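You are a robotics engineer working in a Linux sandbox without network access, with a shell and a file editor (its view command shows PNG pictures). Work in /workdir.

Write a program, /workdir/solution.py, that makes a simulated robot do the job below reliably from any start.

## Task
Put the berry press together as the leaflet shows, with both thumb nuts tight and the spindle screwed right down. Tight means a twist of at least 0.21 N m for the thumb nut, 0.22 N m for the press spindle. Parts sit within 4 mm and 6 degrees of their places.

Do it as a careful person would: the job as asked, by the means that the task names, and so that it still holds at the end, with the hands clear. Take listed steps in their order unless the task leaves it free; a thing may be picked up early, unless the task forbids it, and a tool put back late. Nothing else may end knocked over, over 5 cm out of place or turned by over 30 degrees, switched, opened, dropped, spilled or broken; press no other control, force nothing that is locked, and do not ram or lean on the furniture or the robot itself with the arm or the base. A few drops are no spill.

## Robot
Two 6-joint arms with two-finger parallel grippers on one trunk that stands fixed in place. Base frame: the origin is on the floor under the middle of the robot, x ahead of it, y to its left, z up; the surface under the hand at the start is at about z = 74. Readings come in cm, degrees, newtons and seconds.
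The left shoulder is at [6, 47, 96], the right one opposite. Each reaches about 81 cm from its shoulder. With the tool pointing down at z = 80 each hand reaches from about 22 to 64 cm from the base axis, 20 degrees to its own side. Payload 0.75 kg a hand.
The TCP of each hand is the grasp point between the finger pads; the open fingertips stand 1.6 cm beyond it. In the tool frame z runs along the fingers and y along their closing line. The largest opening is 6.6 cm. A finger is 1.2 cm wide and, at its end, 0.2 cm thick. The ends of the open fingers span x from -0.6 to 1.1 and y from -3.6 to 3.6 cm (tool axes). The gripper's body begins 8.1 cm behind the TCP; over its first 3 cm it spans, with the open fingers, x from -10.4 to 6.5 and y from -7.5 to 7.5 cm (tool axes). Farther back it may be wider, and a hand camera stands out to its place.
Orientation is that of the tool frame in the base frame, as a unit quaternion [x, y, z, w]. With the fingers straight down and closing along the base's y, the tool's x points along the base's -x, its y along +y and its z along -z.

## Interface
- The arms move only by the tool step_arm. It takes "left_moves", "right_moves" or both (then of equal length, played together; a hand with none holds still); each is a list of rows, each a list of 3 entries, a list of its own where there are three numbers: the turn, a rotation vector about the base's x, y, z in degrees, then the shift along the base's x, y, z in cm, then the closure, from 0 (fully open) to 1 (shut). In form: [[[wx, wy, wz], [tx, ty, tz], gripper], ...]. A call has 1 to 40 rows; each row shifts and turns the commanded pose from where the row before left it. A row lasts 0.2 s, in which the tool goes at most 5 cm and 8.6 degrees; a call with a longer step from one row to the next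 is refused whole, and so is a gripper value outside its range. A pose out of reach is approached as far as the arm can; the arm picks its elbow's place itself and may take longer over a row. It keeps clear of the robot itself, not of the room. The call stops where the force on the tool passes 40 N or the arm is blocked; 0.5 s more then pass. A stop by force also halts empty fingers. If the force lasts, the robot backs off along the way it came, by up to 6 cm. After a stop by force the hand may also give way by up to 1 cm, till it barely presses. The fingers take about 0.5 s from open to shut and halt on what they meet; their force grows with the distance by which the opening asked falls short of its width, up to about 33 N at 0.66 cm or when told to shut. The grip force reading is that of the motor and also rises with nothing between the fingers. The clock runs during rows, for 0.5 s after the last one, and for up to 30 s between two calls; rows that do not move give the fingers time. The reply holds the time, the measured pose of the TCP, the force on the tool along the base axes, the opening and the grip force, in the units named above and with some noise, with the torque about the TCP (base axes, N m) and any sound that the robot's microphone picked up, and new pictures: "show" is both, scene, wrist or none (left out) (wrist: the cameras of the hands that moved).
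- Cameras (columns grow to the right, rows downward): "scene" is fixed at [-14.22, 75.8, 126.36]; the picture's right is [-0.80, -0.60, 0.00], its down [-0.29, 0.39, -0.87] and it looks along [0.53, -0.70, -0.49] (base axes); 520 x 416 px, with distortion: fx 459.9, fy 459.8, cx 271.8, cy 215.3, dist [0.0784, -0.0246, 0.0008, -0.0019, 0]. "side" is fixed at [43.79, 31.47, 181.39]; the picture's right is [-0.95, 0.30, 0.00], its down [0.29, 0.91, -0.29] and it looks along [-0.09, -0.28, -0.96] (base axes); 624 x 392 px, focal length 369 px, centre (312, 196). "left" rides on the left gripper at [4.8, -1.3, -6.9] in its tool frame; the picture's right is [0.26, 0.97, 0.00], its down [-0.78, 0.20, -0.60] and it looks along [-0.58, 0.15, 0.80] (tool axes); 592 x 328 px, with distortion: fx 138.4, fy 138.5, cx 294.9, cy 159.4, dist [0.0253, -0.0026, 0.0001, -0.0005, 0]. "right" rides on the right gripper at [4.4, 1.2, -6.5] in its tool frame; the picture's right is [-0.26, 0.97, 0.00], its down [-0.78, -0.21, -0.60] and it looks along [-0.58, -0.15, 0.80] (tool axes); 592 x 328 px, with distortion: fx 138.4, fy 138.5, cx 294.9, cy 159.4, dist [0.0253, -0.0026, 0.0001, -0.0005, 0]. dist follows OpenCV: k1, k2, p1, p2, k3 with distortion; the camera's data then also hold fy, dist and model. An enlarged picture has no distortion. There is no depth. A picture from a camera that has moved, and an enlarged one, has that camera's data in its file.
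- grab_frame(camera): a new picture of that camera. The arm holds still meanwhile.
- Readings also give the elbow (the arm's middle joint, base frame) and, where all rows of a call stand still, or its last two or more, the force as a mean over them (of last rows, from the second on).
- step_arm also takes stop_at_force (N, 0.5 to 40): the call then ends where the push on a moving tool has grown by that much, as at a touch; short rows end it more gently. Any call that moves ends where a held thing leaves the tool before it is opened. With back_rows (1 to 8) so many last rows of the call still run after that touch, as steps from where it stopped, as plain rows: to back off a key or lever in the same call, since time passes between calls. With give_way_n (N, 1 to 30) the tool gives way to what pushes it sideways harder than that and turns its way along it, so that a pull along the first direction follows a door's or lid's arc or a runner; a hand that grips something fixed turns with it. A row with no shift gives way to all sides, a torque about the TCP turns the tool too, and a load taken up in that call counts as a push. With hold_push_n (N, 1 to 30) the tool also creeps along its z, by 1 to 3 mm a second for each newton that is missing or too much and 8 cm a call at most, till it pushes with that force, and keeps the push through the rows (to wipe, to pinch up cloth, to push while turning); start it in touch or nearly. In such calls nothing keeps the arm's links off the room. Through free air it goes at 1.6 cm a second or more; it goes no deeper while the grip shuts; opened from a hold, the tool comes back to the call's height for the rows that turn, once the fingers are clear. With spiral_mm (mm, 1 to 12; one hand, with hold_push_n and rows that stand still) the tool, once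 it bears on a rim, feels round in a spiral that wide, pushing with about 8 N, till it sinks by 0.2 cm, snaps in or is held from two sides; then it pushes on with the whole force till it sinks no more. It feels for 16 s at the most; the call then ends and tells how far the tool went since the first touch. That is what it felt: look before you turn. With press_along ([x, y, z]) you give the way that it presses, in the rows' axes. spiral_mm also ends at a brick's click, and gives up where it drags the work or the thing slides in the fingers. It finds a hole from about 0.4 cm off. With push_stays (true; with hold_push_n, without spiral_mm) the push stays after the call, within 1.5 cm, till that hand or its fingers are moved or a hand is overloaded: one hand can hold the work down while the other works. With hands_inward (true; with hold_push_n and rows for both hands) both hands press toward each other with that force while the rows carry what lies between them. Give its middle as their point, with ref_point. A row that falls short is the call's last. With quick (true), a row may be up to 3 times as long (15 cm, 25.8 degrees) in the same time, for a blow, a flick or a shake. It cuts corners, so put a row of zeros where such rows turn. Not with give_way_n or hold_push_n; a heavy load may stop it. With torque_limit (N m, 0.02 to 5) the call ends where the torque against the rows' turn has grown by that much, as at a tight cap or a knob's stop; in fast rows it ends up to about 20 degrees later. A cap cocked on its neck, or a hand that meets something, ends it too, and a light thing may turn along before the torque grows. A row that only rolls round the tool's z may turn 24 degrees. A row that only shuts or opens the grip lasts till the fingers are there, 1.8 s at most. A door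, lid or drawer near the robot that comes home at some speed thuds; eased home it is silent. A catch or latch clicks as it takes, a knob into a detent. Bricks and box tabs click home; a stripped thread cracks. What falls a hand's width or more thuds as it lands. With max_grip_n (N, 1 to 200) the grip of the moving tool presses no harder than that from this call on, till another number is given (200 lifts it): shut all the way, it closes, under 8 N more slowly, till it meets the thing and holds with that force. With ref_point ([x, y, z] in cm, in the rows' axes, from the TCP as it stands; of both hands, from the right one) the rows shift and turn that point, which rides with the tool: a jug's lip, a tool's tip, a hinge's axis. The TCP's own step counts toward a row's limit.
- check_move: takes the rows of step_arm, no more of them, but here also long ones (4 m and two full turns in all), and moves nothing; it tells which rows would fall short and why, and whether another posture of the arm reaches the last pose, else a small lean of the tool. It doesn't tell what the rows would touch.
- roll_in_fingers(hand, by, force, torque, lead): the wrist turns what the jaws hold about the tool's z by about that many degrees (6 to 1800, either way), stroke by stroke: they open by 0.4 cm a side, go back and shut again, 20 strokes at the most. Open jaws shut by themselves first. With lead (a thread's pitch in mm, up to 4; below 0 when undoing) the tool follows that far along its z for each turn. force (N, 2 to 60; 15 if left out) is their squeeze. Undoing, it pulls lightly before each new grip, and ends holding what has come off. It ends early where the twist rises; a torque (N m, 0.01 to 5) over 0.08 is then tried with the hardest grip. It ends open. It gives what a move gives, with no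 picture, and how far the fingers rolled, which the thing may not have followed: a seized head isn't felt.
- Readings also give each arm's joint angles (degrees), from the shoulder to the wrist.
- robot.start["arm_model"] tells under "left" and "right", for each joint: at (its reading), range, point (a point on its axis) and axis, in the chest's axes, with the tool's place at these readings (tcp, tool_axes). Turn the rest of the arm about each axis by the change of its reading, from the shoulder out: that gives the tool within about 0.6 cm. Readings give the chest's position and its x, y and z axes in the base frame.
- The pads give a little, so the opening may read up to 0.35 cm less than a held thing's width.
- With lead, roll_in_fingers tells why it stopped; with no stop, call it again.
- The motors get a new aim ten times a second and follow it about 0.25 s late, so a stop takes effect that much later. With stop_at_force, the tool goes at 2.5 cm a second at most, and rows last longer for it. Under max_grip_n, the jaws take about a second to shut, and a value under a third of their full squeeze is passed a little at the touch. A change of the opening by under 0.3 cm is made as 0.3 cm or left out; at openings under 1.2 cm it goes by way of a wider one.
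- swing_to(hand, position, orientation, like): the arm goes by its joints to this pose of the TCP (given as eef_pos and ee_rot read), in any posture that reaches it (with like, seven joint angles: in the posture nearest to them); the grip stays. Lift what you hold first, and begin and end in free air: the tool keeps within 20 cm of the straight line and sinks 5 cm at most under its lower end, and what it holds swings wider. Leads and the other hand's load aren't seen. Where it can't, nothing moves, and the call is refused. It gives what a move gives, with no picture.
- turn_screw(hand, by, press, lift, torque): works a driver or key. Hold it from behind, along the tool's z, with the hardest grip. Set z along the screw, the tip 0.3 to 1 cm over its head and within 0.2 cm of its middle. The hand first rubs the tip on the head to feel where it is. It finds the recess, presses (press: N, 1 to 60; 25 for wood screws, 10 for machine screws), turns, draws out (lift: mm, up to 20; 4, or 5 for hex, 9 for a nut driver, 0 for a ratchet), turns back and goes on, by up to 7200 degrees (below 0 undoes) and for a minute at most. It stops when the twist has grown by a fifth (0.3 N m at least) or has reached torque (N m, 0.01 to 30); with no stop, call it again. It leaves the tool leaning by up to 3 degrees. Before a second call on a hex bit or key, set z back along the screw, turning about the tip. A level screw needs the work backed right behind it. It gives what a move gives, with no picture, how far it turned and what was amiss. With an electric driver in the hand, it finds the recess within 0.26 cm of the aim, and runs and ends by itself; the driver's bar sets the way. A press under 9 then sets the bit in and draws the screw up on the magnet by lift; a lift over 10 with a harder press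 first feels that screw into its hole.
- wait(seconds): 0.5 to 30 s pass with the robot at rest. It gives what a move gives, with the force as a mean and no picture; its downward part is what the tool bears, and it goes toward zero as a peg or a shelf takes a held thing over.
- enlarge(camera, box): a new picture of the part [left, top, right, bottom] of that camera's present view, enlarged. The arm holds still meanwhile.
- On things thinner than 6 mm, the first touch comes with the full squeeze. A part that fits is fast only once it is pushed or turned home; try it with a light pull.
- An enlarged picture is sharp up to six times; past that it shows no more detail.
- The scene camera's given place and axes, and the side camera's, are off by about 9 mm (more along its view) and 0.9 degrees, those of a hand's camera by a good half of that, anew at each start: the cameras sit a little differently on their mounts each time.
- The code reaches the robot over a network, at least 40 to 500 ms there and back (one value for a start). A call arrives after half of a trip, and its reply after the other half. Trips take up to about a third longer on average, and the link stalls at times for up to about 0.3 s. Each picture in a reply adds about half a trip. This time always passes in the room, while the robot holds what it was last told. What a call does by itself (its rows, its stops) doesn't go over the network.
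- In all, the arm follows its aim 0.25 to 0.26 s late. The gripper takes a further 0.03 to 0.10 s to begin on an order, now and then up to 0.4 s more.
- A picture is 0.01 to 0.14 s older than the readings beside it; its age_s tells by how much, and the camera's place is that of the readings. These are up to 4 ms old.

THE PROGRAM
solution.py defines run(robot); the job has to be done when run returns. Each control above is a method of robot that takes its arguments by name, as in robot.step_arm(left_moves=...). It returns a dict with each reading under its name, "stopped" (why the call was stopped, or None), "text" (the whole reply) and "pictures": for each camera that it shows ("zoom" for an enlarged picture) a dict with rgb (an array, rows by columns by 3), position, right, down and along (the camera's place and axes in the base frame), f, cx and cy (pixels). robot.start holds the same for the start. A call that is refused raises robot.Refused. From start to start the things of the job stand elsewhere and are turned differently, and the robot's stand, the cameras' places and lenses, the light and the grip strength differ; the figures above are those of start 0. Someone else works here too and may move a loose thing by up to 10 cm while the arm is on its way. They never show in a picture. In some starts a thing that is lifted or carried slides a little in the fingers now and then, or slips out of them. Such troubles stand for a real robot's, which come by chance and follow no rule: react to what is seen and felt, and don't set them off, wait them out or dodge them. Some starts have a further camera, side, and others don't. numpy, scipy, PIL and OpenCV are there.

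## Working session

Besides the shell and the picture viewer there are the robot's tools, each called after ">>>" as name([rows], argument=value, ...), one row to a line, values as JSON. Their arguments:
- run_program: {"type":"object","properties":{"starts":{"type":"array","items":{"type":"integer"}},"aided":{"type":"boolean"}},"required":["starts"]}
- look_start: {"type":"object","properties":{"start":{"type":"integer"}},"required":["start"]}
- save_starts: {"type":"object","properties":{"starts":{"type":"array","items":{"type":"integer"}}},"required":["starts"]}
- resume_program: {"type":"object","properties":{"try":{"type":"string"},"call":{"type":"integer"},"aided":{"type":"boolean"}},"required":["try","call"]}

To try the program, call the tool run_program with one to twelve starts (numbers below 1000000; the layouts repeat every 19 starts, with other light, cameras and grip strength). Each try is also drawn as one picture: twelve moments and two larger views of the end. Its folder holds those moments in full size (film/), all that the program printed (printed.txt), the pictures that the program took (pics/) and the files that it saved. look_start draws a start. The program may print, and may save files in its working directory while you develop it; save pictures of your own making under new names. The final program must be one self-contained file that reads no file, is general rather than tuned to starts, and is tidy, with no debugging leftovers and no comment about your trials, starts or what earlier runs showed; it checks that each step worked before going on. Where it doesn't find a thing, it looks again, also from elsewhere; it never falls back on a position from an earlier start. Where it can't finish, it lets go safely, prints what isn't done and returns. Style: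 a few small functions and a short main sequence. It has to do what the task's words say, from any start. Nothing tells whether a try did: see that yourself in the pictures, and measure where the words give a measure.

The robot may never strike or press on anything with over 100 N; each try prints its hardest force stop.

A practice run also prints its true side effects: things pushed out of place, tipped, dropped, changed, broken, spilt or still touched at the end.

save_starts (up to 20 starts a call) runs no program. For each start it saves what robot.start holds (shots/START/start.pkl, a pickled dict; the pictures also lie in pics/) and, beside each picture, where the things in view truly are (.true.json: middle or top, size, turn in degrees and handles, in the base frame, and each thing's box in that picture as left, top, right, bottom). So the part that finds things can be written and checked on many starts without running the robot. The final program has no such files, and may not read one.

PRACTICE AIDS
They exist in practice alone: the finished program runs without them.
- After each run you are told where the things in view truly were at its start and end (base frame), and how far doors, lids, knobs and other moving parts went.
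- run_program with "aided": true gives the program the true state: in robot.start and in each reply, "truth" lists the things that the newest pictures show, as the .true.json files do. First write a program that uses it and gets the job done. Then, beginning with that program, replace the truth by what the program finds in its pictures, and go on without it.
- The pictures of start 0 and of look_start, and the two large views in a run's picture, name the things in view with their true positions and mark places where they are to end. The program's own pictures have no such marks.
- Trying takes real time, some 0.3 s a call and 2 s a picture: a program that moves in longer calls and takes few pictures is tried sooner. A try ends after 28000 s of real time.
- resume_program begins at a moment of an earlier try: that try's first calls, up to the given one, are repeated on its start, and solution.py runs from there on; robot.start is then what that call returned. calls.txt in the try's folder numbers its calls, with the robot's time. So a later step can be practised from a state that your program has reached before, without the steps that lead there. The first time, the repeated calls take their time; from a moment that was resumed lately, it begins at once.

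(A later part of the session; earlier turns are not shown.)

```bash
cd /workdir/dev && for f in core world arm plan; do diff /tmp/prewrap/$f.py $f.py | grep '^[>0-9]' | sed 's/^> //; s/^[0-9,]*c\([0-9]*\).*/--'$f' \1/' ; done
```

```text
--core 50
    return np.asarray(points, float) @ np.swapaxes(T[..., :3, :3], -1, -2) + (T[:3, 3] if T.ndim == 2
                                                                              else T[..., None, :3, 3])
--core 94
    oak=((180, 130, 80), (225, 185, 130)), beech=((190, 155, 110), (230, 200, 150)),
              board=((110, 85, 65), (135, 100, 82)), table=((88, 112, 94),) * 2,
--core 137
    return Solid(stuff, carry(at, [np.c_[k * r * np.cos(a), k * r * np.sin(a), np.full(n, z)] for r, z in levels]),
                 True)
--core 146
    solid = Solid(stuff, [np.c_[inner + k * r * np.c_[np.cos(corner), np.sin(corner)], np.full(12, z)]
                          for k, z in levels])
--core 155
    return [Solid(stuff, carry(rz(360 * k / n), [[(r, s * t * r, z) for r, z in profile] for s in (-1, 1)]))
            for k in range(n)]
--core 175
    depth, colour, which, glossy = np.full(len(rays), 1e3), np.zeros((len(rays), 3)), np.full(len(rays),
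                                                                                              -1), np.zeros(len(rays),
                                                                                                            bool)
--core 191
            depth[i], which[i], colour[i], glossy[i] = entry[hit], index, np.c_[1 - lit,
                                                                                lit] @ COLOUR[solid.stuff], solid.stuff in ('brass', 'mirror')
--core 218
            maps = cv2.initUndistortRectifyMap(K, np.array(picture['dist'], float), None, K,
                                               tuple(self.size), cv2.CV_32FC1)
--core 264
            length = np.minimum(norm(self.project(a) - self.project(b), axis=1),
                                2 * norm(a - b, axis=1) * self.f[0] / depth)
--core 269
            found.append((np.full(len(k), index), a[k] + ((marks - total[k]) / length[k])[:, None] * (b - a)[k],
                          unit(b - a)[k]))
--core 295
        worth = np.minimum(strength[:, 1:-1],
                           0.5) * (change[:, 1:-1] >= change[:, :-2]) * (change[:, 1:-1] > change[:, 2:])
--core 317
            (gx, gy), c, s = self.maps[tint, scale], float(np.cos(sector * np.pi
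                                                                  / 8)), float(np.sin(sector * np.pi / 8))
--core 320
            self.maps[tint, sector,
                      scale] = np.pad(cv2.GaussianBlur(cv2.dilate(strength, np.ones((3, 3))), (3, 3), 0.7), 1)
--core 336
        points, weights, scores = np.c_[edges.point,
                                        np.ones(len(across))].T.astype(np.float32), np.float32(balance(across)
                                                                                               / 255), []
--core 341
            u, v = (np.clip(p[:, i] / np.maximum(p[:, 2], 0.1), 0, maps.shape[2 - i] - 1).astype(np.int32)
                    for i in (0, 1))
--world 22
    wedge = [[(w / s, 0, z), (5.4, (w - 5.4 * s) / c, z), (5.4, (5.4 * s - w) / c, z)]
             for w, z in ((1.29, 2), (1.29, 3.56), (1.41, 3.81))]
--world 26
        solids += [block('blue', [(2.14, 1.78, 0), (2.14, 1.78, 1.95)], rod),
                   lathe('rod', [(0.39, 1.95), (0.39, 15.05)], rod, 16),
--world 72
    rings = [[(x, side * y, z) for x, y in ((x0, inner), (x1, inner), (x1, outer), (x0, outer))]
             for x0, x1, inner, outer, z in
             ((-0.2, 0.81, 0, 0.115, TIP_Z), (-1.98, 1.9, 0.49, 2.28, -3.52), (-2.6, 3.2, 0.6, 2.9, -5),
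              (-2.4, 3, 0.6, 2.9, -8.1))]
--world 86
    room = np.maximum(np.maximum(np.abs(z + 3.2) - 4.85, np.abs(x - PAD_X) - 0.6 - 0.2 * back - 0.02 * back ** 2),
                      np.maximum(-out, out - 0.2 - 0.38 * back))
--world 89
        room = np.minimum(room, np.maximum(np.maximum(np.maximum(x0 - x, x - x1), np.maximum(z0 - z, z - z1)),
                                           y - y1) - 0.5)
--world 103
    tips = grid([-0.3, 0.9], [-0.5, 0.5], [TIP_Z]) * np.c_[np.ones(len(tools)), openings + 0.4,
                                                           np.ones(len(tools))][:, None]
--world 140
        inner = [(s.centre + 0.75 * (point - s.centre), s.stuff) for s in solids if s.stuff != 'hole'
                 for point in Model([s]).cloud]
--world 148
        grasps = [(tool, width, cost) for frame, width, depth, cost in holds
                  for tool in frame @ ry(np.arange(0, 360, 7.5)) @ shift(-PAD_X, 0, -depth)
--world 168
STAVE = Kind('stave', 0.2, [block('oak', [(0.7, 1.25, 0), (0.7, 1.25, 6.38)]),
                            block('oak', [(0.38, 1.25, 6.38), (0.38, 1.25, 7.65), (0.13, 1.05, 8.2)])],
--world 171
             [(shift(z=5.6) @ rz(90), 1.4, 0.8, 0), (shift(z=7.2) @ rz(90), 0.76, 1.0, 0.5),
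              (shift(z=5.6), 2.5, 0.8, 0.3), (shift(z=7.0), 2.5, 1.0, 0.6),
--world 174
HOOP = Kind('hoop', 0.5, ring('steel', [(4.94, 0), (5.47, 0), (5.47, 1.6), (4.94, 1.6)])
            + [box('steel', (s * 5.4, s * 8.07), (-0.68, 0.68), (0, 1.6)) for s in (-1, 1)],
--world 177
RAM = Kind('ram', 0.6,
           [lathe('beech', [(2.85, 0), (3.19, 0.34), (3.19, 1.4)], n=32), lathe('beech', [(1.2, 1.4), (1.2, 9.5)])],
--world 181
            24, [(shift(), 0), (ry(90), None)],
            [(shift(z=z), 2.4, depth, cost)
             for z, depth, cost in ((9.5, 0.4, 0.3), (7.5, 0.4, 0), (5.5, 0.4, 0.1), (8, 1, 4), (4, 1, 4))])
BEAM = Kind('beam', 4.6, [box('blue', (-1.6, 1.6), (-10.2, 10.2), (0, 2)), bore(0.65, 2)]
            + [bore(0.47, 2, rod) for rod in RODS],
--world 187
            [(shift(0, y, 1.1) @ rz(90), 3.2, 0.9, (y / 2) ** 2) for y in span(4, 2)]
            + [(shift(z=1.5) @ rz(90), 3.2, 1.05, 2)]
--world 190
NUT = Kind('nut', 0.2,
           [lathe('brass', [(0.78, 0), (0.78, 0.5)]), lathe('brass', [(1.42, 0.5), (1.42, 1.6)]), bore(0.4, 1.6)],
           24, [(shift(), 0), (ry(90), 3), (ry(180), None)],
           [(shift(z=1.05), 2.84, 1.0, 0), (shift(z=0.85), 2.84, 1.2, 6)])
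--world 199
BASE = Kind('base', 0, base_solids(), 1,
            [],  # it is pulled by the outer wall of a pocket, and pushed at its rim with empty fingers
            [(rz(way) @ shift(5.45, 0, 3.1) @ ry(tilt) @ rz(flip), 0.6 + tilt / 50, 0.95, tilt / 15)
             for way, tilt, flip in grid([135, 180, 225], [0, 15], [-90, 90])]
--world 214
THREADS = {NUT: (0.15, BEAM_TOP),
           SPINDLE: (0.175, BEAM_TOP - 3)}  # the pitch, and the height at which the part is tight
--arm 52
        elbow = np.arccos(np.clip((x * x + y * y + z * z - upper ** 2 - fore ** 2) / (2 * upper * fore),
                                  -1, np.cos(np.radians(least_bend))))
--arm 78
        return gripper_room(carry(inv(self.chain(self.joints_for(tools))), PLATFORM_EDGE),
                            openings[:, None]).min(-1) + 0.3
--arm 125
        self.lead = (wrists[0] - wrists[1:])[:, :3] @ (self.force
                                                       + weight * UP) * np.degrees(1) / STIFFNESS * [0, 1, 1, 0, 0, 0]
--arm 147
        parts = np.ceil(np.maximum(norm(steps[:, :3], axis=1) / 4.9, norm(steps[:, 3:], axis=1) / 8.5)
                        + 1e-6).astype(int)
        return [[list(step[3:]), list(step[:3]), self.closure]
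                for step in np.repeat(steps / parts[:, None], parts, axis=0)]
--arm 162
        stopped = self.send(self.rows_to(path + self.leads(path)) + [[[0, 0, 0], [0, 0, 0], self.closure]] * 2,
                            free, **options)
--plan 52
    stages = [tools, backed(kind, tools, 1.2), backed(kind, tools, hover_height(kind, pose, tools)),
              shift(z=rise / 2 + 0.7) @ tools, shift(z=rise + 1.5) @ tools]
--plan 61
        room[free] = np.min([room[free], tool_room(stage[free], opening[free], cloud),
                             hand.own_room(stage[free], opening[free])], axis=0)
--plan 75
        free = (np.ptp(floor_at(points * [[[[0.96]]], [[[1.04]]]]),
                       axis=(0, 2)) == 0) & (np.abs(points[..., 0] + 7) < 17.5).all(1)
--plan 93
    return [spot for spot in spots if spot.turns is not None
            or part.strayed_from(kind.nearest(spot.pose, part.pose)) > 1.5]
--plan 116
        return cKDTree((np.vstack([np.linspace((0, 0), corner, 8), np.linspace(corner, end, 6)])[:, None]
                        + low).reshape(-1, 2))
--plan 155
        hops = costs[:, None] + costs + kind.costs + dislike + np.array([spot.cost + 4
                                                                         for spot in spots])[:, None, None]
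--plan 168
        return Hop(part, bench.hands[h], grasp, kind.widths[g], Spot(part.pose, spots[source].rise),
                   spots[to], put @ kind.grasps[g] @ inv(grasp))
--plan 194
    in_line = np.array([outward @ unit((carry(hand.stand, hand.shoulder) - base.middle) * [1, 1, 0])
                        for hand in bench.hands])
--plan 218
                options.append((worth, len(options), 15 * steps,
                                Hop(part, hand, inv(pose) @ tools[first], kind.widths[g], Spot(part.pose), None, None)))
--plan 229
        free = np.minimum(free, np.minimum(cKDTree(cloud).query(points, distance_upper_bound=5)[0],
                                           open_room(points)).min(1))
--plan 244
        path = np.vstack([hand.read] + [np.linspace(a, b, 2 + int(norm((b - a) / [1.5, 1.5, 2.5, 5, 4, 6])))[1:]
                                        for a, b in zip(stops, stops[1:])])
--plan 266
    costs = hand.strain(tools) + ((tilt - slant)
                                  / 20) ** 2 + extra / 4 + (norm(hand.joints_for(tools) - hand.read, axis=1) / 120) ** 2
```

```bash
cd /workdir/dev && for f in see act main; do diff /tmp/prewrap/$f.py $f.py | grep '^[>0-9]' | sed 's/^> //; s/^[0-9,]*c\([0-9]*\).*/--'$f' \1/' ; done; cat o23.py | head -30; cat offl2.py | head -40
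```

```text
--see 11
    sights = [(view, Edges(*(x[::1 + len(edges.point) // 250] for x in edges)))
              for view, edges in sights if len(edges.point) >= 8]
    sways = [norm(view.pull(edges.point, view.across(edges.point, edges.along), frame) @ slopes @ root, axis=1).mean()
             for view, edges in sights]
--see 17
        draws = np.vstack([pool, pool[RNG.integers(len(pool), size=count)]
                           + size * RNG.standard_normal((count, len(doubt)))])
--see 21
        scores = sum(view.rate(edges, moves, max(2, 2 ** round(np.log2(0.5 * size * sway + 1e-9))))
                     * min(len(edges.point), 60)
--see 31
    floor=[(0, 0, 0), (0, 0, -0.5), (-0.41, 0.04, 0.25), (-0.41, 0.04, -0.3), (-0.14, 0.01, -0.1),
           (-0.28, 0.03, 0), (-0.2, 0.15, -1.2)],
--see 38
TILTS = np.array([shift()]
                 + [turn(axis, sign * angle) for angle in (12, 25, 40, 55) for sign in (1, -1) for axis in (0, 1)])
--see 90
        poses, on_edge = dropped(kind, TILTS[tilt] @ poses[which],
                                 carry(poses, [kind.model.middle])[which, 0, :2] + np.c_[x, y], base)
--see 94
        found += [(scores[k], poses[k])
                  for k in best[distinct(kind, poses[best], scores[best], 72 // len(kind.rests), 0.3)]]
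--see 105
    return spread((sideways, sideways, 0.1 if flat else 0.3), (1.5, 1.5, 6) if flat
                  else 7, inv(pose) @ shift(*carry(pose, kind.model.middle)))
--see 116
    return [Part(BASE, shift(), sliding(0.1)), *(Part(STAVE, slot, spread((0.04, 0.04, 0.01), 0.7)) for slot in RACK),
            *(Part(POST, stand, sliding(0.2)) for stand in POST_STANDS)]
--see 149
        self.seats = {kind: [Spot(place, rise, on=self.base, turns=ANY_WAY if kind is SPINDLE else None)
                             for place in places] for kind, (places, rise) in SEATS.items()}
--see 168
        return GROUND + [(part.kind.model, tool @ hand.hold if part is hand.load else part.pose)
                         for part in self.parts] + fingers(tool, view.opening) + platform
--see 176
        return [1, 2] + [self.index(part)
                         for part in self.parts if part not in (*without, *(hand.load for hand in self.hands))]
--see 217
                               - (thing is view.source) * view.pull(edges.point, across, view.pose)
                               @ thing.slopes(thing.camera_at))
--see 222
                columns.append(np.isin(edges.thing, [*map(self.index, self.riders(thing))])[:, None]
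                               * view.pull(edges.point, across, thing.pose))
        noise = np.hypot(0.35, np.where(edges.thing == 1, 0.3, 0.025)
                         * sharpness)  # the board's edge shows as several lines
--see 227
        return np.c_[np.c_[np.hstack(columns), miss] / noise[:, None],
                     weight / (1 + found / 40) * np.clip(5 * found / expected - 0.5, 0, 1)]
--see 241
                step = np.linalg.solve(certainty,
                                       J.T * weight @ miss - prior @ np.concatenate([thing.stray for thing in things]))
--see 260
        return float(np.minimum(2 * weight, 1) * np.exp(-0.5 * (miss / tolerance) ** 2)
                     @ balance(across) * len(miss) / (len(miss) + 8))
--see 273
        self.adjust(self.eye, best_step([(view, view.outline(self.scene(view), wanted))], view.pose,
                                        -np.eye(6), self.eye.doubt, 6))
--see 276
        views = [view] + [self.eye.picture(points)
                          for points in (self.base.corners, np.vstack([part.corners for part in self.parts[1:11]]))]
--see 293
            frame, slopes = (views[0].pose,
                             -thing.slopes(thing.camera_at)) if thing in self.hands else (thing.pose, np.eye(6))
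            self.adjust(thing, best_step(sights, frame, slopes, thing.doubt,
                                         *((6, 2500) if tried or np.trace(doubt) > 150 else (3, 600))))
--see 299
            supports = np.array([self.support(view, wanted) for view in views]) * (thing in self.hands
                                                                                   or np.clip(1.3 - thing.sunk, 0, 1))
--see 302
            tried.append((support - min(thing.stray @ np.linalg.solve(doubt, thing.stray) / 300, 0.15),
                          support, [dict(vars(other)) for other in things]))
--see 317
        taken, on_base = (cv2.resize(np.float32(mask), tuple(view.size)) > 0.3
                          for mask in (far | (which > 1) & ~on_base, on_base))
--see 323
        apart = {name: np.min([norm(tint - np.float32([r, b, 0.15 * g]), axis=2) for r, b, g in shades], axis=0)
                 for name, shades in TINTS.items()}
--see 326
        likes = (np.clip(0.5 + (apart['floor'] - apart[stuff]) / 0.08, 0, 1)
                 * np.clip(1.5 - (apart[stuff] - nearest) / 0.06, 0, 1) for stuff in kind.stuffs)
--see 329
        return np.array([cv2.GaussianBlur(np.where(mask, 0.2, like), (0, 0), view.f[0] / 150)
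                         for mask, like in zip(masks, likes)])
--see 343
            return cover * views[0].rate(views[0].outline(GROUND + [(kind.model, pose)], [len(GROUND)], 6),
                                         nudges, 4).max()
--see 349
        return max(((support * min(cover + 0.2, 1), part) for cover, support, part in fits),
                   key=lambda fit: fit[0], default=(0, None))
--see 354
        return np.vstack([STANDS.cloud, carry(self.stand, PLATFORM_EDGE)]
                         + [part.cloud for part in self.parts if part not in without])
--see 361
        self.pin(hand, views, self.landmarks(part, *press * bool(shaky)),
                 [hand.first_doubt * (k / 6) ** 2 for k in range(1, 7)], 0.4)
--act 7
LOOKOUTS = [(-12, 18, 0), (-9, -14, 0), (-12, -28, 0), (4, -30, 0), (-14, -5, 0), (-8, -40, 0),
            (-8, 40, 0), (5, 25, 0), (10, 0, 0)]
--act 46
    return [kind for kind in (HOOP, BEAM, RAM, POST, STAVE, SPINDLE, NUT)
            for _ in range(len(bench.seats[kind]) - sum(part.kind is kind for part in bench.parts))]
--act 94
        if bench.check(hand, part) < (FAINT if fixed
                                      else max(FAINT, 0.55 - 0.1 * bench.mishaps)) and part is not bench.base:
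--act 131
    bench.look(hand, part,
               carry(shift(z=hop.spot.rise) @ hop.spot.pose @ hop.turn, part.kind.model.corners * [1.3, 1.3, 0]))
--act 157
    steps = np.cos(2 * np.pi * (k + [0, 1.25, 0, 0, 0, 0])
                   / [5, 5, 1, 1, 1, 7]) * [0.35, 0.35, 0, 0, 0, 1.8] * np.minimum(np.minimum(k / 5, 1), (20 - k) / 3)
--act 179
        aside = farther * unit((hop.spot.pose - bench.eye.pose)[:2, 3]) + RNG.standard_normal(2) * 0.025 * min(attempt,
                                                                                                               2)
--act 216
    onward = onward or plan_onward(bench, hop, parking(bench, part, cloud)) or plan_onward(bench, hop,
                                                                                           free_places(bench, part.kind, part.as_it_is, cloud))
--act 250
    shift_part(bench, [part],
               free_places(bench, part.kind, rest, np.vstack([bench.cloud(part), np.c_[way, np.ones(len(way))]])))
--act 273
    bench.adjust(base, np.r_[carry(inv(base.pose), hop.hand.pose[:3, 3]) - carry(inv(base.pose), start[:3, 3]), 0, 0, 0]
                 * [1, 1, 0, 0, 0, 0])
import os; os.environ['OMP_NUM_THREADS']=os.environ['OPENBLAS_NUM_THREADS']='1'
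import sys,glob,re; from lab import *
cv2.setNumThreads(1)
def truths(run):
    out={}
    for line in open(f'/workdir/runs/{run}/log.txt'):
        m=re.match(r'\[(\d+) .*look .* at \[(.*?)\] lean.*true-est \[(.*?)\]',line)
        if m: out[int(m[1])]=np.array(m[2].split(),float)+np.array(m[3].split(),float)
    return out
def replay(run,only=None,every=1):
    T=truths(run); files=sorted(glob.glob(f'/workdir/runs/{run}/st/*.pkl')); res=[]
    for k,(f0,f) in enumerate(zip(files,files[1:])):
        n=int(f[-8:-4])
        if n not in T or (only and n not in only) or (not only and k%every): continue
        b,v,i=(*restore(f),None)[:3]
        if not isinstance(i,int) or len(v)<3: continue
        b0=restore(f0)[0]; p=b.parts[i]; hand=v[0].source; h0=b0.hands[b.hands.index(hand)]; old=p.middle-T[n]
        if len(b0.parts)!=len(b.parts): continue
        p0=b0.parts[i]; read=hand.read; hand.errors,hand.doubt,hand.read=h0.errors,h0.doubt,h0.read; post=p.pose
        if hand.load is p:
            if h0.load is p0: hand.hold,p.doubt=h0.hold,p0.doubt
            else: hand.hold,p.doubt=inv(hand.hop.grasp),0; p.loosen(spread((0.15, 0.05, 0.15), (2, 2, 1.5), inv(hand.hold) @ shift(PAD_X, 0, 1)))
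            p.loosen(spread((0.1, 0.02, 0.1), (0.7, 2, 0.5), inv(hand.hold) @ shift(PAD_X, 0, 1)))
        elif h0.load is p0 or norm(p0.middle-p.middle)>3 or p.seat: p.pose=shift(*T[n]-p.middle+RNG.normal(0,.07,3))@p.pose; p.doubt=0; p.loosen(spread((.1,.1,.2),2))
        else: p.pose,p.doubt=p0.pose,p0.doubt; p.loosen(spread(.25,1))
        P=float(os.environ.get('P',0)); R=np.random.default_rng(n); u=R.uniform(-1,1,3)*P
        if hand.load is p: pin=shift(PAD_X,0,1); hand.hold=pin@shift(u[0],0,u[1]*.6)@ry(10*u[2])@inv(pin)@hand.hold
        elif not p.seat and p.kind is not STAVE and norm(p.middle[:2]-b.base.middle[:2])>10: p.pose=shift(*p.middle)@shift(u[0],u[1])@rz(10*u[2])@shift(*-p.middle)@p.pose
        hand.moved_to(read); hand.moved_to(read); b.base.loosen(sliding(.05))
        q=list(v[:2]); hand.picture=lambda *a:q.pop(0); b.eye.picture=lambda *a:v[2]
import os; os.environ['OMP_NUM_THREADS']=os.environ['OPENBLAS_NUM_THREADS']='1'
from offl import *
from see import *
class Fake:
    def __init__(s,n): s.start=pickle.load(open(f'/workdir/shots/{n}/start.pkl','rb'))
def parts_of(s):
    out=[Part(BASE,shift(),0)]
    for t in truth(s):
        k=KIND[t['name']]; c=np.array(t['centre'])-[*B[s],75.2]; R=rz(t['yaw']+(90 if k in(HOOP,BEAM) else 0))
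        if k is SPINDLE and t['tilt']: R=R@rx(t['tilt'])
        elif t['tilt']: R=(rx(t['tilt']*-np.sign(c[1])) if abs(c[1])>38 else ry(-t['tilt']))@R
        out.append(Part(k,shift(*c)@R@shift(*-k.model.middle),0))
    return out
def bench_of(s):
    b=Bench.__new__(Bench); base=shift(-B[s][0],-B[s][1],-75.2); b.hands=[Hand(Fake(s),h,base) for h in('left','right')]; b.parts=parts_of(s); b.base=b.parts[0]
    b.seats={kind: [Spot(place, rise, on=b.base, turns=ANY_WAY if kind is SPINDLE else None) for place in places] for kind, (places, rise) in SEATS.items()}
    return b
def tell(hop):
    if hop is None: return ' NONE'
    part=hop.part; u,v=part.pose@hop.grasp,(hop.spot.pose@hop.turn)@hop.grasp; q=hop.hand.joints_for(v)
    return f" {hop.hand.side[0].upper()}{hop.width*10:.0f}/{180-lean(u):.0f}"+(f">{180-lean(v):.0f}" if abs(lean(u)-lean(v))>3 else '')+(f"e{q[2]:.0f}" if q[2]<33 else '')+(f"p{q[4]:.0f}" if q[4]<25 else '')
if __name__=='__main__':
 only=[a for a in sys.argv[1:] if not a.isdigit()]
 for s in (int(a) for a in sys.argv[1:] if a.isdigit()):
    t0=time.time(); b=bench_of(s); stops,blockers,way=way_in(b); line=f'{s} {B[s]} {stops[0]} {stops[1]}'
    for p in blockers:
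        hop=plan(b,[p],free_places(b,p.kind,p.kind.parks[0][0] if lean(p.pose)<60 or p.kind is not BEAM else BEAM.grounded(ry(45)),np.vstack([b.cloud(p),np.c_[way,np.ones(len(way))]]),0)); line+=' '+p.kind.name+tell(hop)
        if hop: p.pose=hop.spot.pose@hop.turn
    def slide(place,within):
        t=''
        for _ in range(6):
            if norm(place-b.base.pose[:2,3])<within: break
            hop,w=plan_slide(b,place,0); t+=tell(hop)+f'{w[:2]}'
            if not hop: break
            for p in b.riders(b.base): p.pose=shift(*w)@p.pose
        return t
    line+=' BASE'+slide(stops[0],1)+slide(stops[1],1)
    for kind,seats in b.seats.items():
        if not only or kind.name in only:
          line+=f' {kind.name.upper()}:'
```

```bash
cd /workdir/dev; ls; wc -l core.py world.py arm.py plan.py see.py act.py main.py; cat build.sh; cat full.sh; ls /tmp/prewrap
```

```text
G2.pkl
act.py
arm.py
base0.py
bundle.py
cal.pkl
core.py
dbg.py
e1.py
e10.py
e11.py
e2.py
e3.py
e4.py
e5.py
e6.py
e7.py
e8.py
e9.py
er.py
er2.py
geo.py
job.py
kin.py
kin2.py
lab.py
lab2.py
ld.py
main.py
mock.py
o10.py
o11.py
o12.py
o13.py
o14.py
o15.py
o16.py
o17.py
o18.py
o19.py
o20.py
o21.py
o22.py
o23.py
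o24.py
o25.py
o26.py
o27.py
o28.py
o29.py
o30.py
o31.py
o32.py
o33.py
o34.py
o35.py
o36.py
o4.py
o40.py
o41.py
o42.py
o5.py
o6.py
o7.py
o8.py
o9.py
offl.py
offl2.py
offl3.py
offl4.py
offl5.py
offl6.py
offl7.py
offl8.py
plan.py
see.py
sub.py
t1.py
t10.py
t11.py
t12.py
t13.py
t14.py
t2.py
t3.py
t4.py
t5.py
t6.py
t7.py
t8.py
t9.py
t9b.py
vis.py
world.py
wrap.py
   344 core.py
   261 world.py
   245 arm.py
   270 plan.py
   396 see.py
   346 act.py
    49 main.py
  1911 total
act.py
arm.py
core.py
main.py
plan.py
see.py
world.pycat: build.sh: No such file or directory
cat: full.sh: No such file or directory
```

```bash
cd /workdir/dev; cat -n core.py
```

```text
     1	from collections import namedtuple
     2	
     3	import cv2
     4	import numpy as np
     5	from scipy.linalg import block_diag
     6	from scipy.spatial import cKDTree
     7	from scipy.spatial.transform import Rotation
     8	
     9	
    10	# ------------------------------------------------------------------ poses (4 x 4; cm and degrees)
    11	
    12	def shift(x=0., y=0., z=0.):
    13	    T = np.eye(4)
    14	    T[:3, 3] = x, y, z
    15	    return T
    16	
    17	
    18	def motion(steps):
    19	    """Poses from steps: a shift and a rotation vector."""
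    20	    steps = np.array(steps, float)
    21	    T = np.tile(np.eye(4), steps.shape[:-1] + (1, 1))
    22	    T[..., :3, :3] = Rotation.from_rotvec(steps[..., 3:], degrees=True).as_matrix()
    23	    T[..., :3, 3] = steps[..., :3]
    24	    return T
    25	
    26	
    27	def turn(axis, angles):
    28	    """Turns about the x (0), y (1) or z (2) axis."""
    29	    c, s = np.cos(np.radians(angles)), np.sin(np.radians(angles))
    30	    i, j = (axis + 1) % 3, (axis + 2) % 3
    31	    T = np.tile(np.eye(4), np.shape(angles) + (1, 1))
    32	    T[..., i, i], T[..., i, j], T[..., j, i], T[..., j, j] = c, -s, s, c
    33	    return T
    34	
    35	
    36	def rx(angles): return turn(0, angles)
    37	def ry(angles): return turn(1, angles)
    38	def rz(angles): return turn(2, angles)
    39	
    40	
    41	inv, norm = np.linalg.inv, np.linalg.norm
    42	UP = np.array([0., 0., 1.])
    43	
    44	
    45	def unit(v):
    46	    return v / (norm(v, axis=-1, keepdims=True) + 1e-12)
    47	
    48	
    49	def carry(T, points):
    50	    return np.asarray(points, float) @ np.swapaxes(T[..., :3, :3], -1, -2) + (T[:3, 3] if T.ndim == 2
    51	                                                                              else T[..., None, :3, 3])
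    52	
    53	
    54	def gap(A, B):
    55	    """The step (world axes) from pose A to pose B."""
    56	    between = Rotation.from_matrix(B[..., :3, :3] @ np.swapaxes(A[..., :3, :3], -1, -2))
    57	    return np.concatenate([B[..., :3, 3] - A[..., :3, 3], between.as_rotvec(degrees=True)], -1)
    58	
    59	
    60	def nudge(T, steps):
    61	    """Pose T after steps in world axes."""
    62	    U = motion(steps) @ T
    63	    U[..., :3, 3] = T[..., :3, 3] + np.asarray(steps)[..., :3]
    64	    return U
    65	
    66	
    67	def lean(T):
    68	    """Angle between a pose's z and the vertical."""
    69	    return np.degrees(np.arccos(np.clip(T[..., 2, 2], -1, 1)))
    70	
    71	
    72	def heading(T):
    73	    return np.degrees(np.arctan2(T[1, 0] - T[0, 1], T[0, 0] + T[1, 1]))
    74	
    75	
    76	def grid(*axes):
    77	    return np.stack(np.meshgrid(*axes, indexing='ij'), -1).reshape(-1, len(axes))
    78	
    79	
    80	def span(half, step):
    81	    n = int(np.ceil(half / step - 1e-9))
    82	    return np.arange(-n, n + 1) * step
    83	
    84	
    85	def spread(shifts, turns, frame=shift()):
    86	    """Covariance of a step with these deviations along and about a frame's axes."""
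    87	    change = gap(shift(), frame @ motion(np.eye(6) / 100) @ inv(frame)).T * 100
    88	    return change * np.r_[np.ones(3) * shifts, np.ones(3) * turns] ** 2 @ change.T
    89	
    90	
    91	# ------------------------------------------------------------------ shapes
    92	
    93	COLOUR = dict(  # of a side, of a top
    94	    oak=((180, 130, 80), (225, 185, 130)), beech=((190, 155, 110), (230, 200, 150)),
    95	              board=((110, 85, 65), (135, 100, 82)), table=((88, 112, 94),) * 2,
    96	    blue=((45, 60, 75), (90, 112, 138)), steel=((65, 68, 70), (215, 215, 215)), brass=((160, 125, 35), (230, 195, 80)),
    97	    dark=((40, 40, 42),) * 2, hole=((40, 28, 20),) * 2, rod=((100, 88, 80),) * 2, bright=((205, 205, 208),) * 2,
    98	    mirror=((205, 195, 185),) * 2, shade=((50, 58, 68),) * 2)
    99	
   100	
   101	class Solid:
   102	    """A convex body spanned over a stack of rings of points."""
   103	
   104	    def __init__(self, stuff, rings, smooth=False):
   105	        rings = np.asarray(rings, float)
   106	        self.stuff, self.points = stuff, rings.reshape(-1, 3)
   107	        self.centre = self.points.mean(0)
   108	        self.radius = norm(self.points - self.centre, axis=1).max()
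   109	        after = np.roll(rings, -1, 1)
   110	        sides = np.cross(after[1:] - rings[:-1], rings[1:] - after[:-1])
   111	        caps = np.cross(rings[[0, -1]], after[[0, -1]]).sum(1)
   112	        normals = unit(np.vstack([sides.reshape(-1, 3), caps]))
   113	        on = np.vstack([rings[:-1].reshape(-1, 3), rings[[0, -1], 0]])
   114	        self.normals = normals * np.sign(((on - self.centre) * normals).sum(1))[:, None]
   115	        self.offsets = (self.normals * on).sum(1)
   116	        m, n = rings.shape[:2]
   117	        face = np.arange((m - 1) * n).reshape(m - 1, n)
   118	        below, above = np.vstack([np.full(n, face.size), face]), np.vstack([face, np.full(n, face.size + 1)])
   119	        self.a = np.vstack([self.points, rings[:-1].reshape(-1, 3)])
   120	        self.b = np.vstack([after.reshape(-1, 3), rings[1:].reshape(-1, 3)])
   121	        self.faces = np.c_[np.r_[below.ravel(), face.ravel()], np.r_[above.ravel(), np.roll(face, 1, 1).ravel()]]
   122	        self.crease = np.r_[np.ones(m * n, bool), np.full(face.size, not smooth)]
   123	
   124	
   125	def block(stuff, levels, at=shift()):
   126	    """levels: (half x, half y, z) from the bottom up."""
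   127	    return Solid(stuff, carry(at, [[(x, y, z), (-x, y, z), (-x, -y, z), (x, -y, z)] for x, y, z in levels]))
   128	
   129	
   130	def box(stuff, xs, ys, zs):
   131	    return block(stuff, [(np.ptp(xs) / 2, np.ptp(ys) / 2, z) for z in zs], shift(np.mean(xs), np.mean(ys)))
   132	
   133	
   134	def lathe(stuff, levels, at=shift(), n=24):
   135	    """levels: (radius, z) from the bottom up."""
   136	    a, k = np.arange(n) * 2 * np.pi / n, 2 / (1 + np.cos(np.pi / n))
   137	    return Solid(stuff, carry(at, [np.c_[k * r * np.cos(a), k * r * np.sin(a), np.full(n, z)] for r, z in levels]),
   138	                 True)
   139	
   140	
   141	def rounded(stuff, x, y, z0, z1, r):
   142	    """A block whose edges are so round that only its outline shows."""
   143	    corner = np.radians(np.repeat([0, 90, 180, 270], 3) + np.tile([0, 45, 90], 4))
   144	    inner = np.repeat([(1, 1), (-1, 1), (-1, -1), (1, -1)], 3, axis=0) * [x - r, y - r]
   145	    levels = [(0.1, z0), (0.7, z0 + 0.3 * r), (1, z0 + r), (1, z1 - r), (0.7, z1 - 0.3 * r), (0.1, z1)]
   146	    solid = Solid(stuff, [np.c_[inner + k * r * np.c_[np.cos(corner), np.sin(corner)], np.full(12, z)]
   147	                          for k, z in levels])
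   148	    solid.crease[:] = False
   149	    return solid
   150	
   151	
   152	def ring(stuff, profile, n=8):
   153	    """A ring of n straight walls with this cross-section (distance from the axis, z)."""
   154	    t = np.tan(np.pi / n)
   155	    return [Solid(stuff, carry(rz(360 * k / n), [[(r, s * t * r, z) for r, z in profile] for s in (-1, 1)]))
   156	            for k in range(n)]
   157	
   158	
   159	class Model:
   160	    """Solids that move together, with their edges (from a to b) and a cloud of points along these."""
   161	
   162	    def __init__(self, solids):
   163	        self.solids = solids
   164	        self.a, self.b, self.crease = (np.concatenate([getattr(s, k) for s in solids]) for k in ('a', 'b', 'crease'))
   165	        self.normals = np.concatenate([s.normals[s.faces] for s in solids])
   166	        self.centres, self.radii = np.array([s.centre for s in solids]), np.array([s.radius for s in solids])
   167	        dense = np.vstack([np.linspace(a, b, int(norm(b - a) / 0.4) + 2) for a, b in zip(self.a, self.b)])
   168	        self.cloud = dense[np.unique(np.round(dense / 0.5), axis=0, return_index=True)[1]]
   169	        self.low, self.high = self.a.min(0), self.a.max(0)
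   170	        self.middle, self.corners = (self.low + self.high) / 2, grid(*np.c_[self.low, self.high])
   171	
   172	
   173	def cast(scene, eye, rays):
   174	    """Depth, colour, index in the scene (a list of model and pose) and gloss of what each ray from the eye meets first."""
   175	    depth, colour, which, glossy = np.full(len(rays), 1e3), np.zeros((len(rays), 3)), np.full(len(rays),
   176	                                                                                              -1), np.zeros(len(rays),
   177	                                                                                                            bool)
   178	    for index, (model, T) in enumerate(scene):
   179	        origin, ways = carry(inv(T), eye), rays @ T[:3, :3]
   180	        to = model.centres - origin
   181	        near = (to * to).sum(1) - (ways @ to.T) ** 2 < model.radii ** 2
   182	        for k in np.flatnonzero(near.any(0)):
   183	            solid, i = model.solids[k], np.flatnonzero(near[:, k])
   184	            slope = ways[i] @ solid.normals.T
   185	            t = (solid.offsets - solid.normals @ origin) / np.where(slope == 0, 1e-9, slope)
   186	            entries = np.where(slope < 0, t, -1e9)
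   187	            entry = entries.max(1)
   188	            hit = (entry < np.where(slope >= 0, t, 1e9).min(1)) & (entry > 0) & (entry < depth[i] - 1e-4)
   189	            lit = np.clip(solid.normals[entries[hit].argmax(1)] @ T[2, :3], 0, 1) ** 4
   190	            i = i[hit]
   191	            depth[i], which[i], colour[i], glossy[i] = entry[hit], index, np.c_[1 - lit,
   192	                                                                                lit] @ COLOUR[solid.stuff], solid.stuff in ('brass', 'mirror')
   193	    return depth, colour, which, glossy
   194	
   195	
   196	# ------------------------------------------------------------------ edges in pictures
   197	
   198	Edges = namedtuple('Edges', 'thing point along step')
   199	
   200	
   201	def balance(across):
   202	    """Weights by which edges of each direction count about alike, however long they are."""
   203	    way = np.round(np.arctan2(across[:, 1], across[:, 0]) * 6 / np.pi).astype(int) % 6
   204	    weight = (np.bincount(way)[way] + len(way) / 20 + 2) ** -0.7
   205	    return weight / weight.sum()
   206	
   207	
   208	class View:
   209	    """A picture without distortion. `read` is the camera's pose as given, `pose` as believed."""
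   210	
   211	    def __init__(self, picture):
   212	        self.f = np.array([picture['f'], picture.get('fy', picture['f'])])
   213	        self.c = np.array([picture['cx'], picture['cy']]) - 0.5
   214	        rgb = np.ascontiguousarray(picture['rgb'])
   215	        self.size, valid = np.array(rgb.shape[1::-1]), np.ones(rgb.shape[:2], np.uint8)
   216	        if picture.get('dist') is not None:
   217	            K = np.array([[self.f[0], 0, self.c[0]], [0, self.f[1], self.c[1]], [0, 0, 1]])
   218	            maps = cv2.initUndistortRectifyMap(K, np.array(picture['dist'], float), None, K,
   219	                                               tuple(self.size), cv2.CV_32FC1)
   220	            rgb = cv2.remap(rgb, *maps, cv2.INTER_CUBIC, borderMode=cv2.BORDER_REPLICATE)
   221	            valid = cv2.remap(valid, *maps, cv2.INTER_NEAREST)
   222	        self.valid = cv2.erode(np.pad(valid, 1), np.ones((7, 7)))
   223	        self.rgb, self.maps = cv2.GaussianBlur(rgb.astype(np.float32), (0, 0), 0.8), {}
   224	        self.read = shift(*picture['position'])
   225	        self.read[:3, :3] = Rotation.from_matrix(np.c_[picture['right'], picture['down'], picture['along']]).as_matrix()
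   226	        self.pose = self.read
   227	
   228	    def project(self, points):
   229	        p = carry(inv(self.pose), points)
   230	        return p[..., :2] / np.maximum(p[..., 2:], 0.05) * self.f + self.c
   231	
   232	    def rays(self, pixels):
   233	        return unit(np.c_[(pixels - self.c) / self.f, np.ones(len(pixels))]) @ self.pose[:3, :3].T
   234	
   235	    def inside(self, pixels):
   236	        u, v = np.clip(pixels + 1.5, 0, self.size + 1).astype(int).T
   237	        return self.valid[v, u] > 0
   238	
   239	    def colours(self, pixels):
   240	        return cv2.remap(self.rgb, pixels.astype(np.float32), None, cv2.INTER_LINEAR, borderMode=cv2.BORDER_REPLICATE)
   241	
   242	    def frame(self, points, most):
   243	        """The box to enlarge, by `most` times at the most, so that it holds these points."""
   244	        pixels = np.clip(self.project(points), 0, self.size)
   245	        half = self.size / 2 * np.clip(((np.ptp(pixels, axis=0) + 16) / self.size).max(), 1 / most, 1)
   246	        middle = np.clip((pixels.min(0) + pixels.max(0)) / 2, half, self.size - half)
   247	        return np.round(np.r_[middle - half, middle + half]).astype(int).tolist()
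   248	
   249	    def across(self, point, along):
   250	        """The normals of edges in the picture."""
   251	        return unit(self.project(point + 0.01 * along) - self.project(point))[:, ::-1] * [1, -1]
   252	
   253	    def outline(self, scene, wanted, spacing=4):
   254	        """Points on the visible edges of the wanted things, with the step of colour to be expected at each.
   255	
   256	        The picture supplies the brightness of what is glossy, and the colour of what lies far behind an edge."""
   257	        eye, found = self.pose[:3, 3], []
   258	        for index in wanted:
   259	            model, T = scene[index]
   260	            front = np.einsum('efk,ek->ef', model.normals, carry(inv(T), eye) - model.a) > 0
   261	            edge = np.where(model.crease, front.any(1), front[:, 0] != front[:, 1])
   262	            a, b = carry(T, model.a[edge]), carry(T, model.b[edge])
   263	            depth = np.maximum(((a + b) / 2 - eye) @ self.pose[:3, 2], 4)
   264	            length = np.minimum(norm(self.project(a) - self.project(b), axis=1),
   265	                                2 * norm(a - b, axis=1) * self.f[0] / depth)
   266	            total = np.r_[0, np.cumsum(length)]
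   267	            marks = np.arange(spacing / 2, total[-1], spacing)
   268	            k = np.searchsorted(total, marks) - 1
   269	            found.append((np.full(len(k), index), a[k] + ((marks - total[k]) / length[k])[:, None] * (b - a)[k],
   270	                          unit(b - a)[k]))
   271	        thing, point, along = (np.concatenate(x) for x in zip(*found))
   272	        keep = self.inside(self.project(point)) & ((point - eye) @ self.pose[:3, 2] > 3.5)
   273	        thing, point, along = thing[keep], point[keep], along[keep]
   274	        pixel, across = self.project(point), self.across(point, along)
   275	        beside = np.vstack([self.rays(pixel + s * across) for s in (-0.05, 0.05, -1.2, 1.2)])
   276	        depth, colour, which, glossy = (x.reshape(4, len(point), *x.shape[1:]) for x in cast(scene, eye, beside))
   277	        distance = norm(point - eye, axis=1)
   278	        aside = np.array([[-1], [1], [-1], [1]]) * np.where(glossy, 1 + 0.15 * self.f[0] / distance, 6)
   279	        seen = self.colours(pixel + aside[..., None] * across) if len(point) else colour
   280	        colour[glossy] *= np.clip(seen[glossy, :1] / colour[glossy, :1], 0.3, 1.3)
   281	        colour = np.where(((which <= 0) & (depth > distance + 12))[..., None], seen, colour)
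   282	        step = colour[1] - colour[0]
   283	        keep = (np.abs(depth[:2].min(0) - distance) < 0.15) & (norm(step, axis=1) > 18)
   284	        keep &= norm(step - colour[3] + colour[2], axis=1) < 0.6 * norm(step, axis=1)
   285	        return Edges(thing[keep], point[keep], along[keep], step[keep])
   286	
   287	    def match(self, edges, reach):
   288	        """For each edge point: the normal, how many pixels along it the picture has that edge, and a weight."""
   289	        across = self.across(edges.point, edges.along)
   290	        comb = grid(np.arange(-reach - 2, reach + 3), [-1.3, 0, 1.3])
   291	        pixels = self.project(edges.point)[:, None] + comb @ np.stack([across, across[:, ::-1] * [1, -1]], 1)
   292	        colour = self.colours(pixels).reshape(len(across), -1, 3, 3).mean(2)
   293	        change = np.einsum('ntc,nc->nt', colour[:, 2:] - colour[:, :-2], unit(edges.step))
   294	        strength = 2 * change / (colour[:, 2:] + colour[:, :-2] + 60).mean(2)
   295	        worth = np.minimum(strength[:, 1:-1],
   296	                           0.5) * (change[:, 1:-1] >= change[:, :-2]) * (change[:, 1:-1] > change[:, 2:])
   297	        t = np.arange(-reach, reach + 1)
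   298	        i, k = np.arange(len(across)), (worth * np.exp(-(t / reach) ** 2)).argmax(1)
   299	        before, peak, after = change[i, k], change[i, k + 1], change[i, k + 2]
   300	        miss = t[k] + np.clip(0.5 * (before - after) / np.minimum(before - 2 * peak + after, -1e-6), -0.5, 0.5)
   301	        return across, miss, np.clip((worth[i, k] - 0.05) / 0.2, 0, 1)
   302	
   303	    def pull(self, point, across, frame):
   304	        """Pixels that edge points move along their normals per step in a frame's axes."""
   305	        p = carry(inv(self.pose), point)
   306	        g = across * self.f / p[:, 2:]
   307	        way = np.c_[g, -(g * p[:, :2]).sum(1) / p[:, 2]] @ self.pose[:3, :3].T @ frame[:3, :3]
   308	        return np.c_[way, np.radians(np.cross(carry(inv(frame), point), way))]
   309	
   310	    def edge_map(self, tint, sector, scale):
   311	        """A shrunken map of how strong a step of this tint and direction is near each pixel."""
   312	        if (tint, scale) not in self.maps:
   313	            small = cv2.resize(self.rgb, None, fx=scale, fy=scale, interpolation=cv2.INTER_AREA)
   314	            tinted, level = small @ unit(np.array(tint, np.float32)), 4 * small.mean(2) + 120
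   315	            self.maps[tint, scale] = [cv2.Sobel(tinted, -1, *d) / level for d in ((1, 0), (0, 1))]
   316	        if (tint, sector, scale) not in self.maps:
   317	            (gx, gy), c, s = self.maps[tint, scale], float(np.cos(sector * np.pi
   318	                                                                  / 8)), float(np.sin(sector * np.pi / 8))
   319	            strength = np.clip((gx * c + gy * s - 1.2 * np.abs(gy * c - gx * s)) * 1000, 0, 255).astype(np.uint8)
   320	            self.maps[tint, sector,
   321	                      scale] = np.pad(cv2.GaussianBlur(cv2.dilate(strength, np.ones((3, 3))), (3, 3), 0.7), 1)
   322	        return self.maps[tint, sector, scale]
   323	
   324	    def rate(self, edges, moves, slack):
   325	        """How well the edges lie on the picture's, to within `slack` pixels, after each of the moves."""
   326	        if not len(edges.point):
   327	            return np.zeros(len(moves))
   328	        across, scale = self.across(edges.point, edges.along), min(1., 2. / slack)
   329	        sectors = np.round(np.arctan2(across[:, 1], across[:, 0]) * 8 / np.pi) % 16
   330	        tints = np.round(edges.step / np.abs(edges.step).max(1, keepdims=True))
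   331	        keys, key_of = np.unique(np.c_[tints, sectors].astype(int), axis=0, return_inverse=True)
   332	        maps = np.array([self.edge_map(tuple(key[:3]), key[3], scale) for key in keys])
   333	        K = np.diag([*self.f * scale, 1])
   334	        K[:2, 2] = (self.c + 0.5) * scale + 1
   335	        cameras = (K @ (inv(self.pose) @ moves)[:, :3]).astype(np.float32)
   336	        points, weights, scores = np.c_[edges.point,
   337	                                        np.ones(len(across))].T.astype(np.float32), np.float32(balance(across)
   338	                                                                                               / 255), []
   339	        for chunk in np.array_split(cameras, 1 + len(moves) * len(across) // 200000):
   340	            p = chunk @ points
   341	            u, v = (np.clip(p[:, i] / np.maximum(p[:, 2], 0.1), 0, maps.shape[2 - i] - 1).astype(np.int32)
   342	                    for i in (0, 1))
   343	            scores.append(maps[key_of.ravel(), v, u] @ weights)
   344	        return np.concatenate(scores)
```

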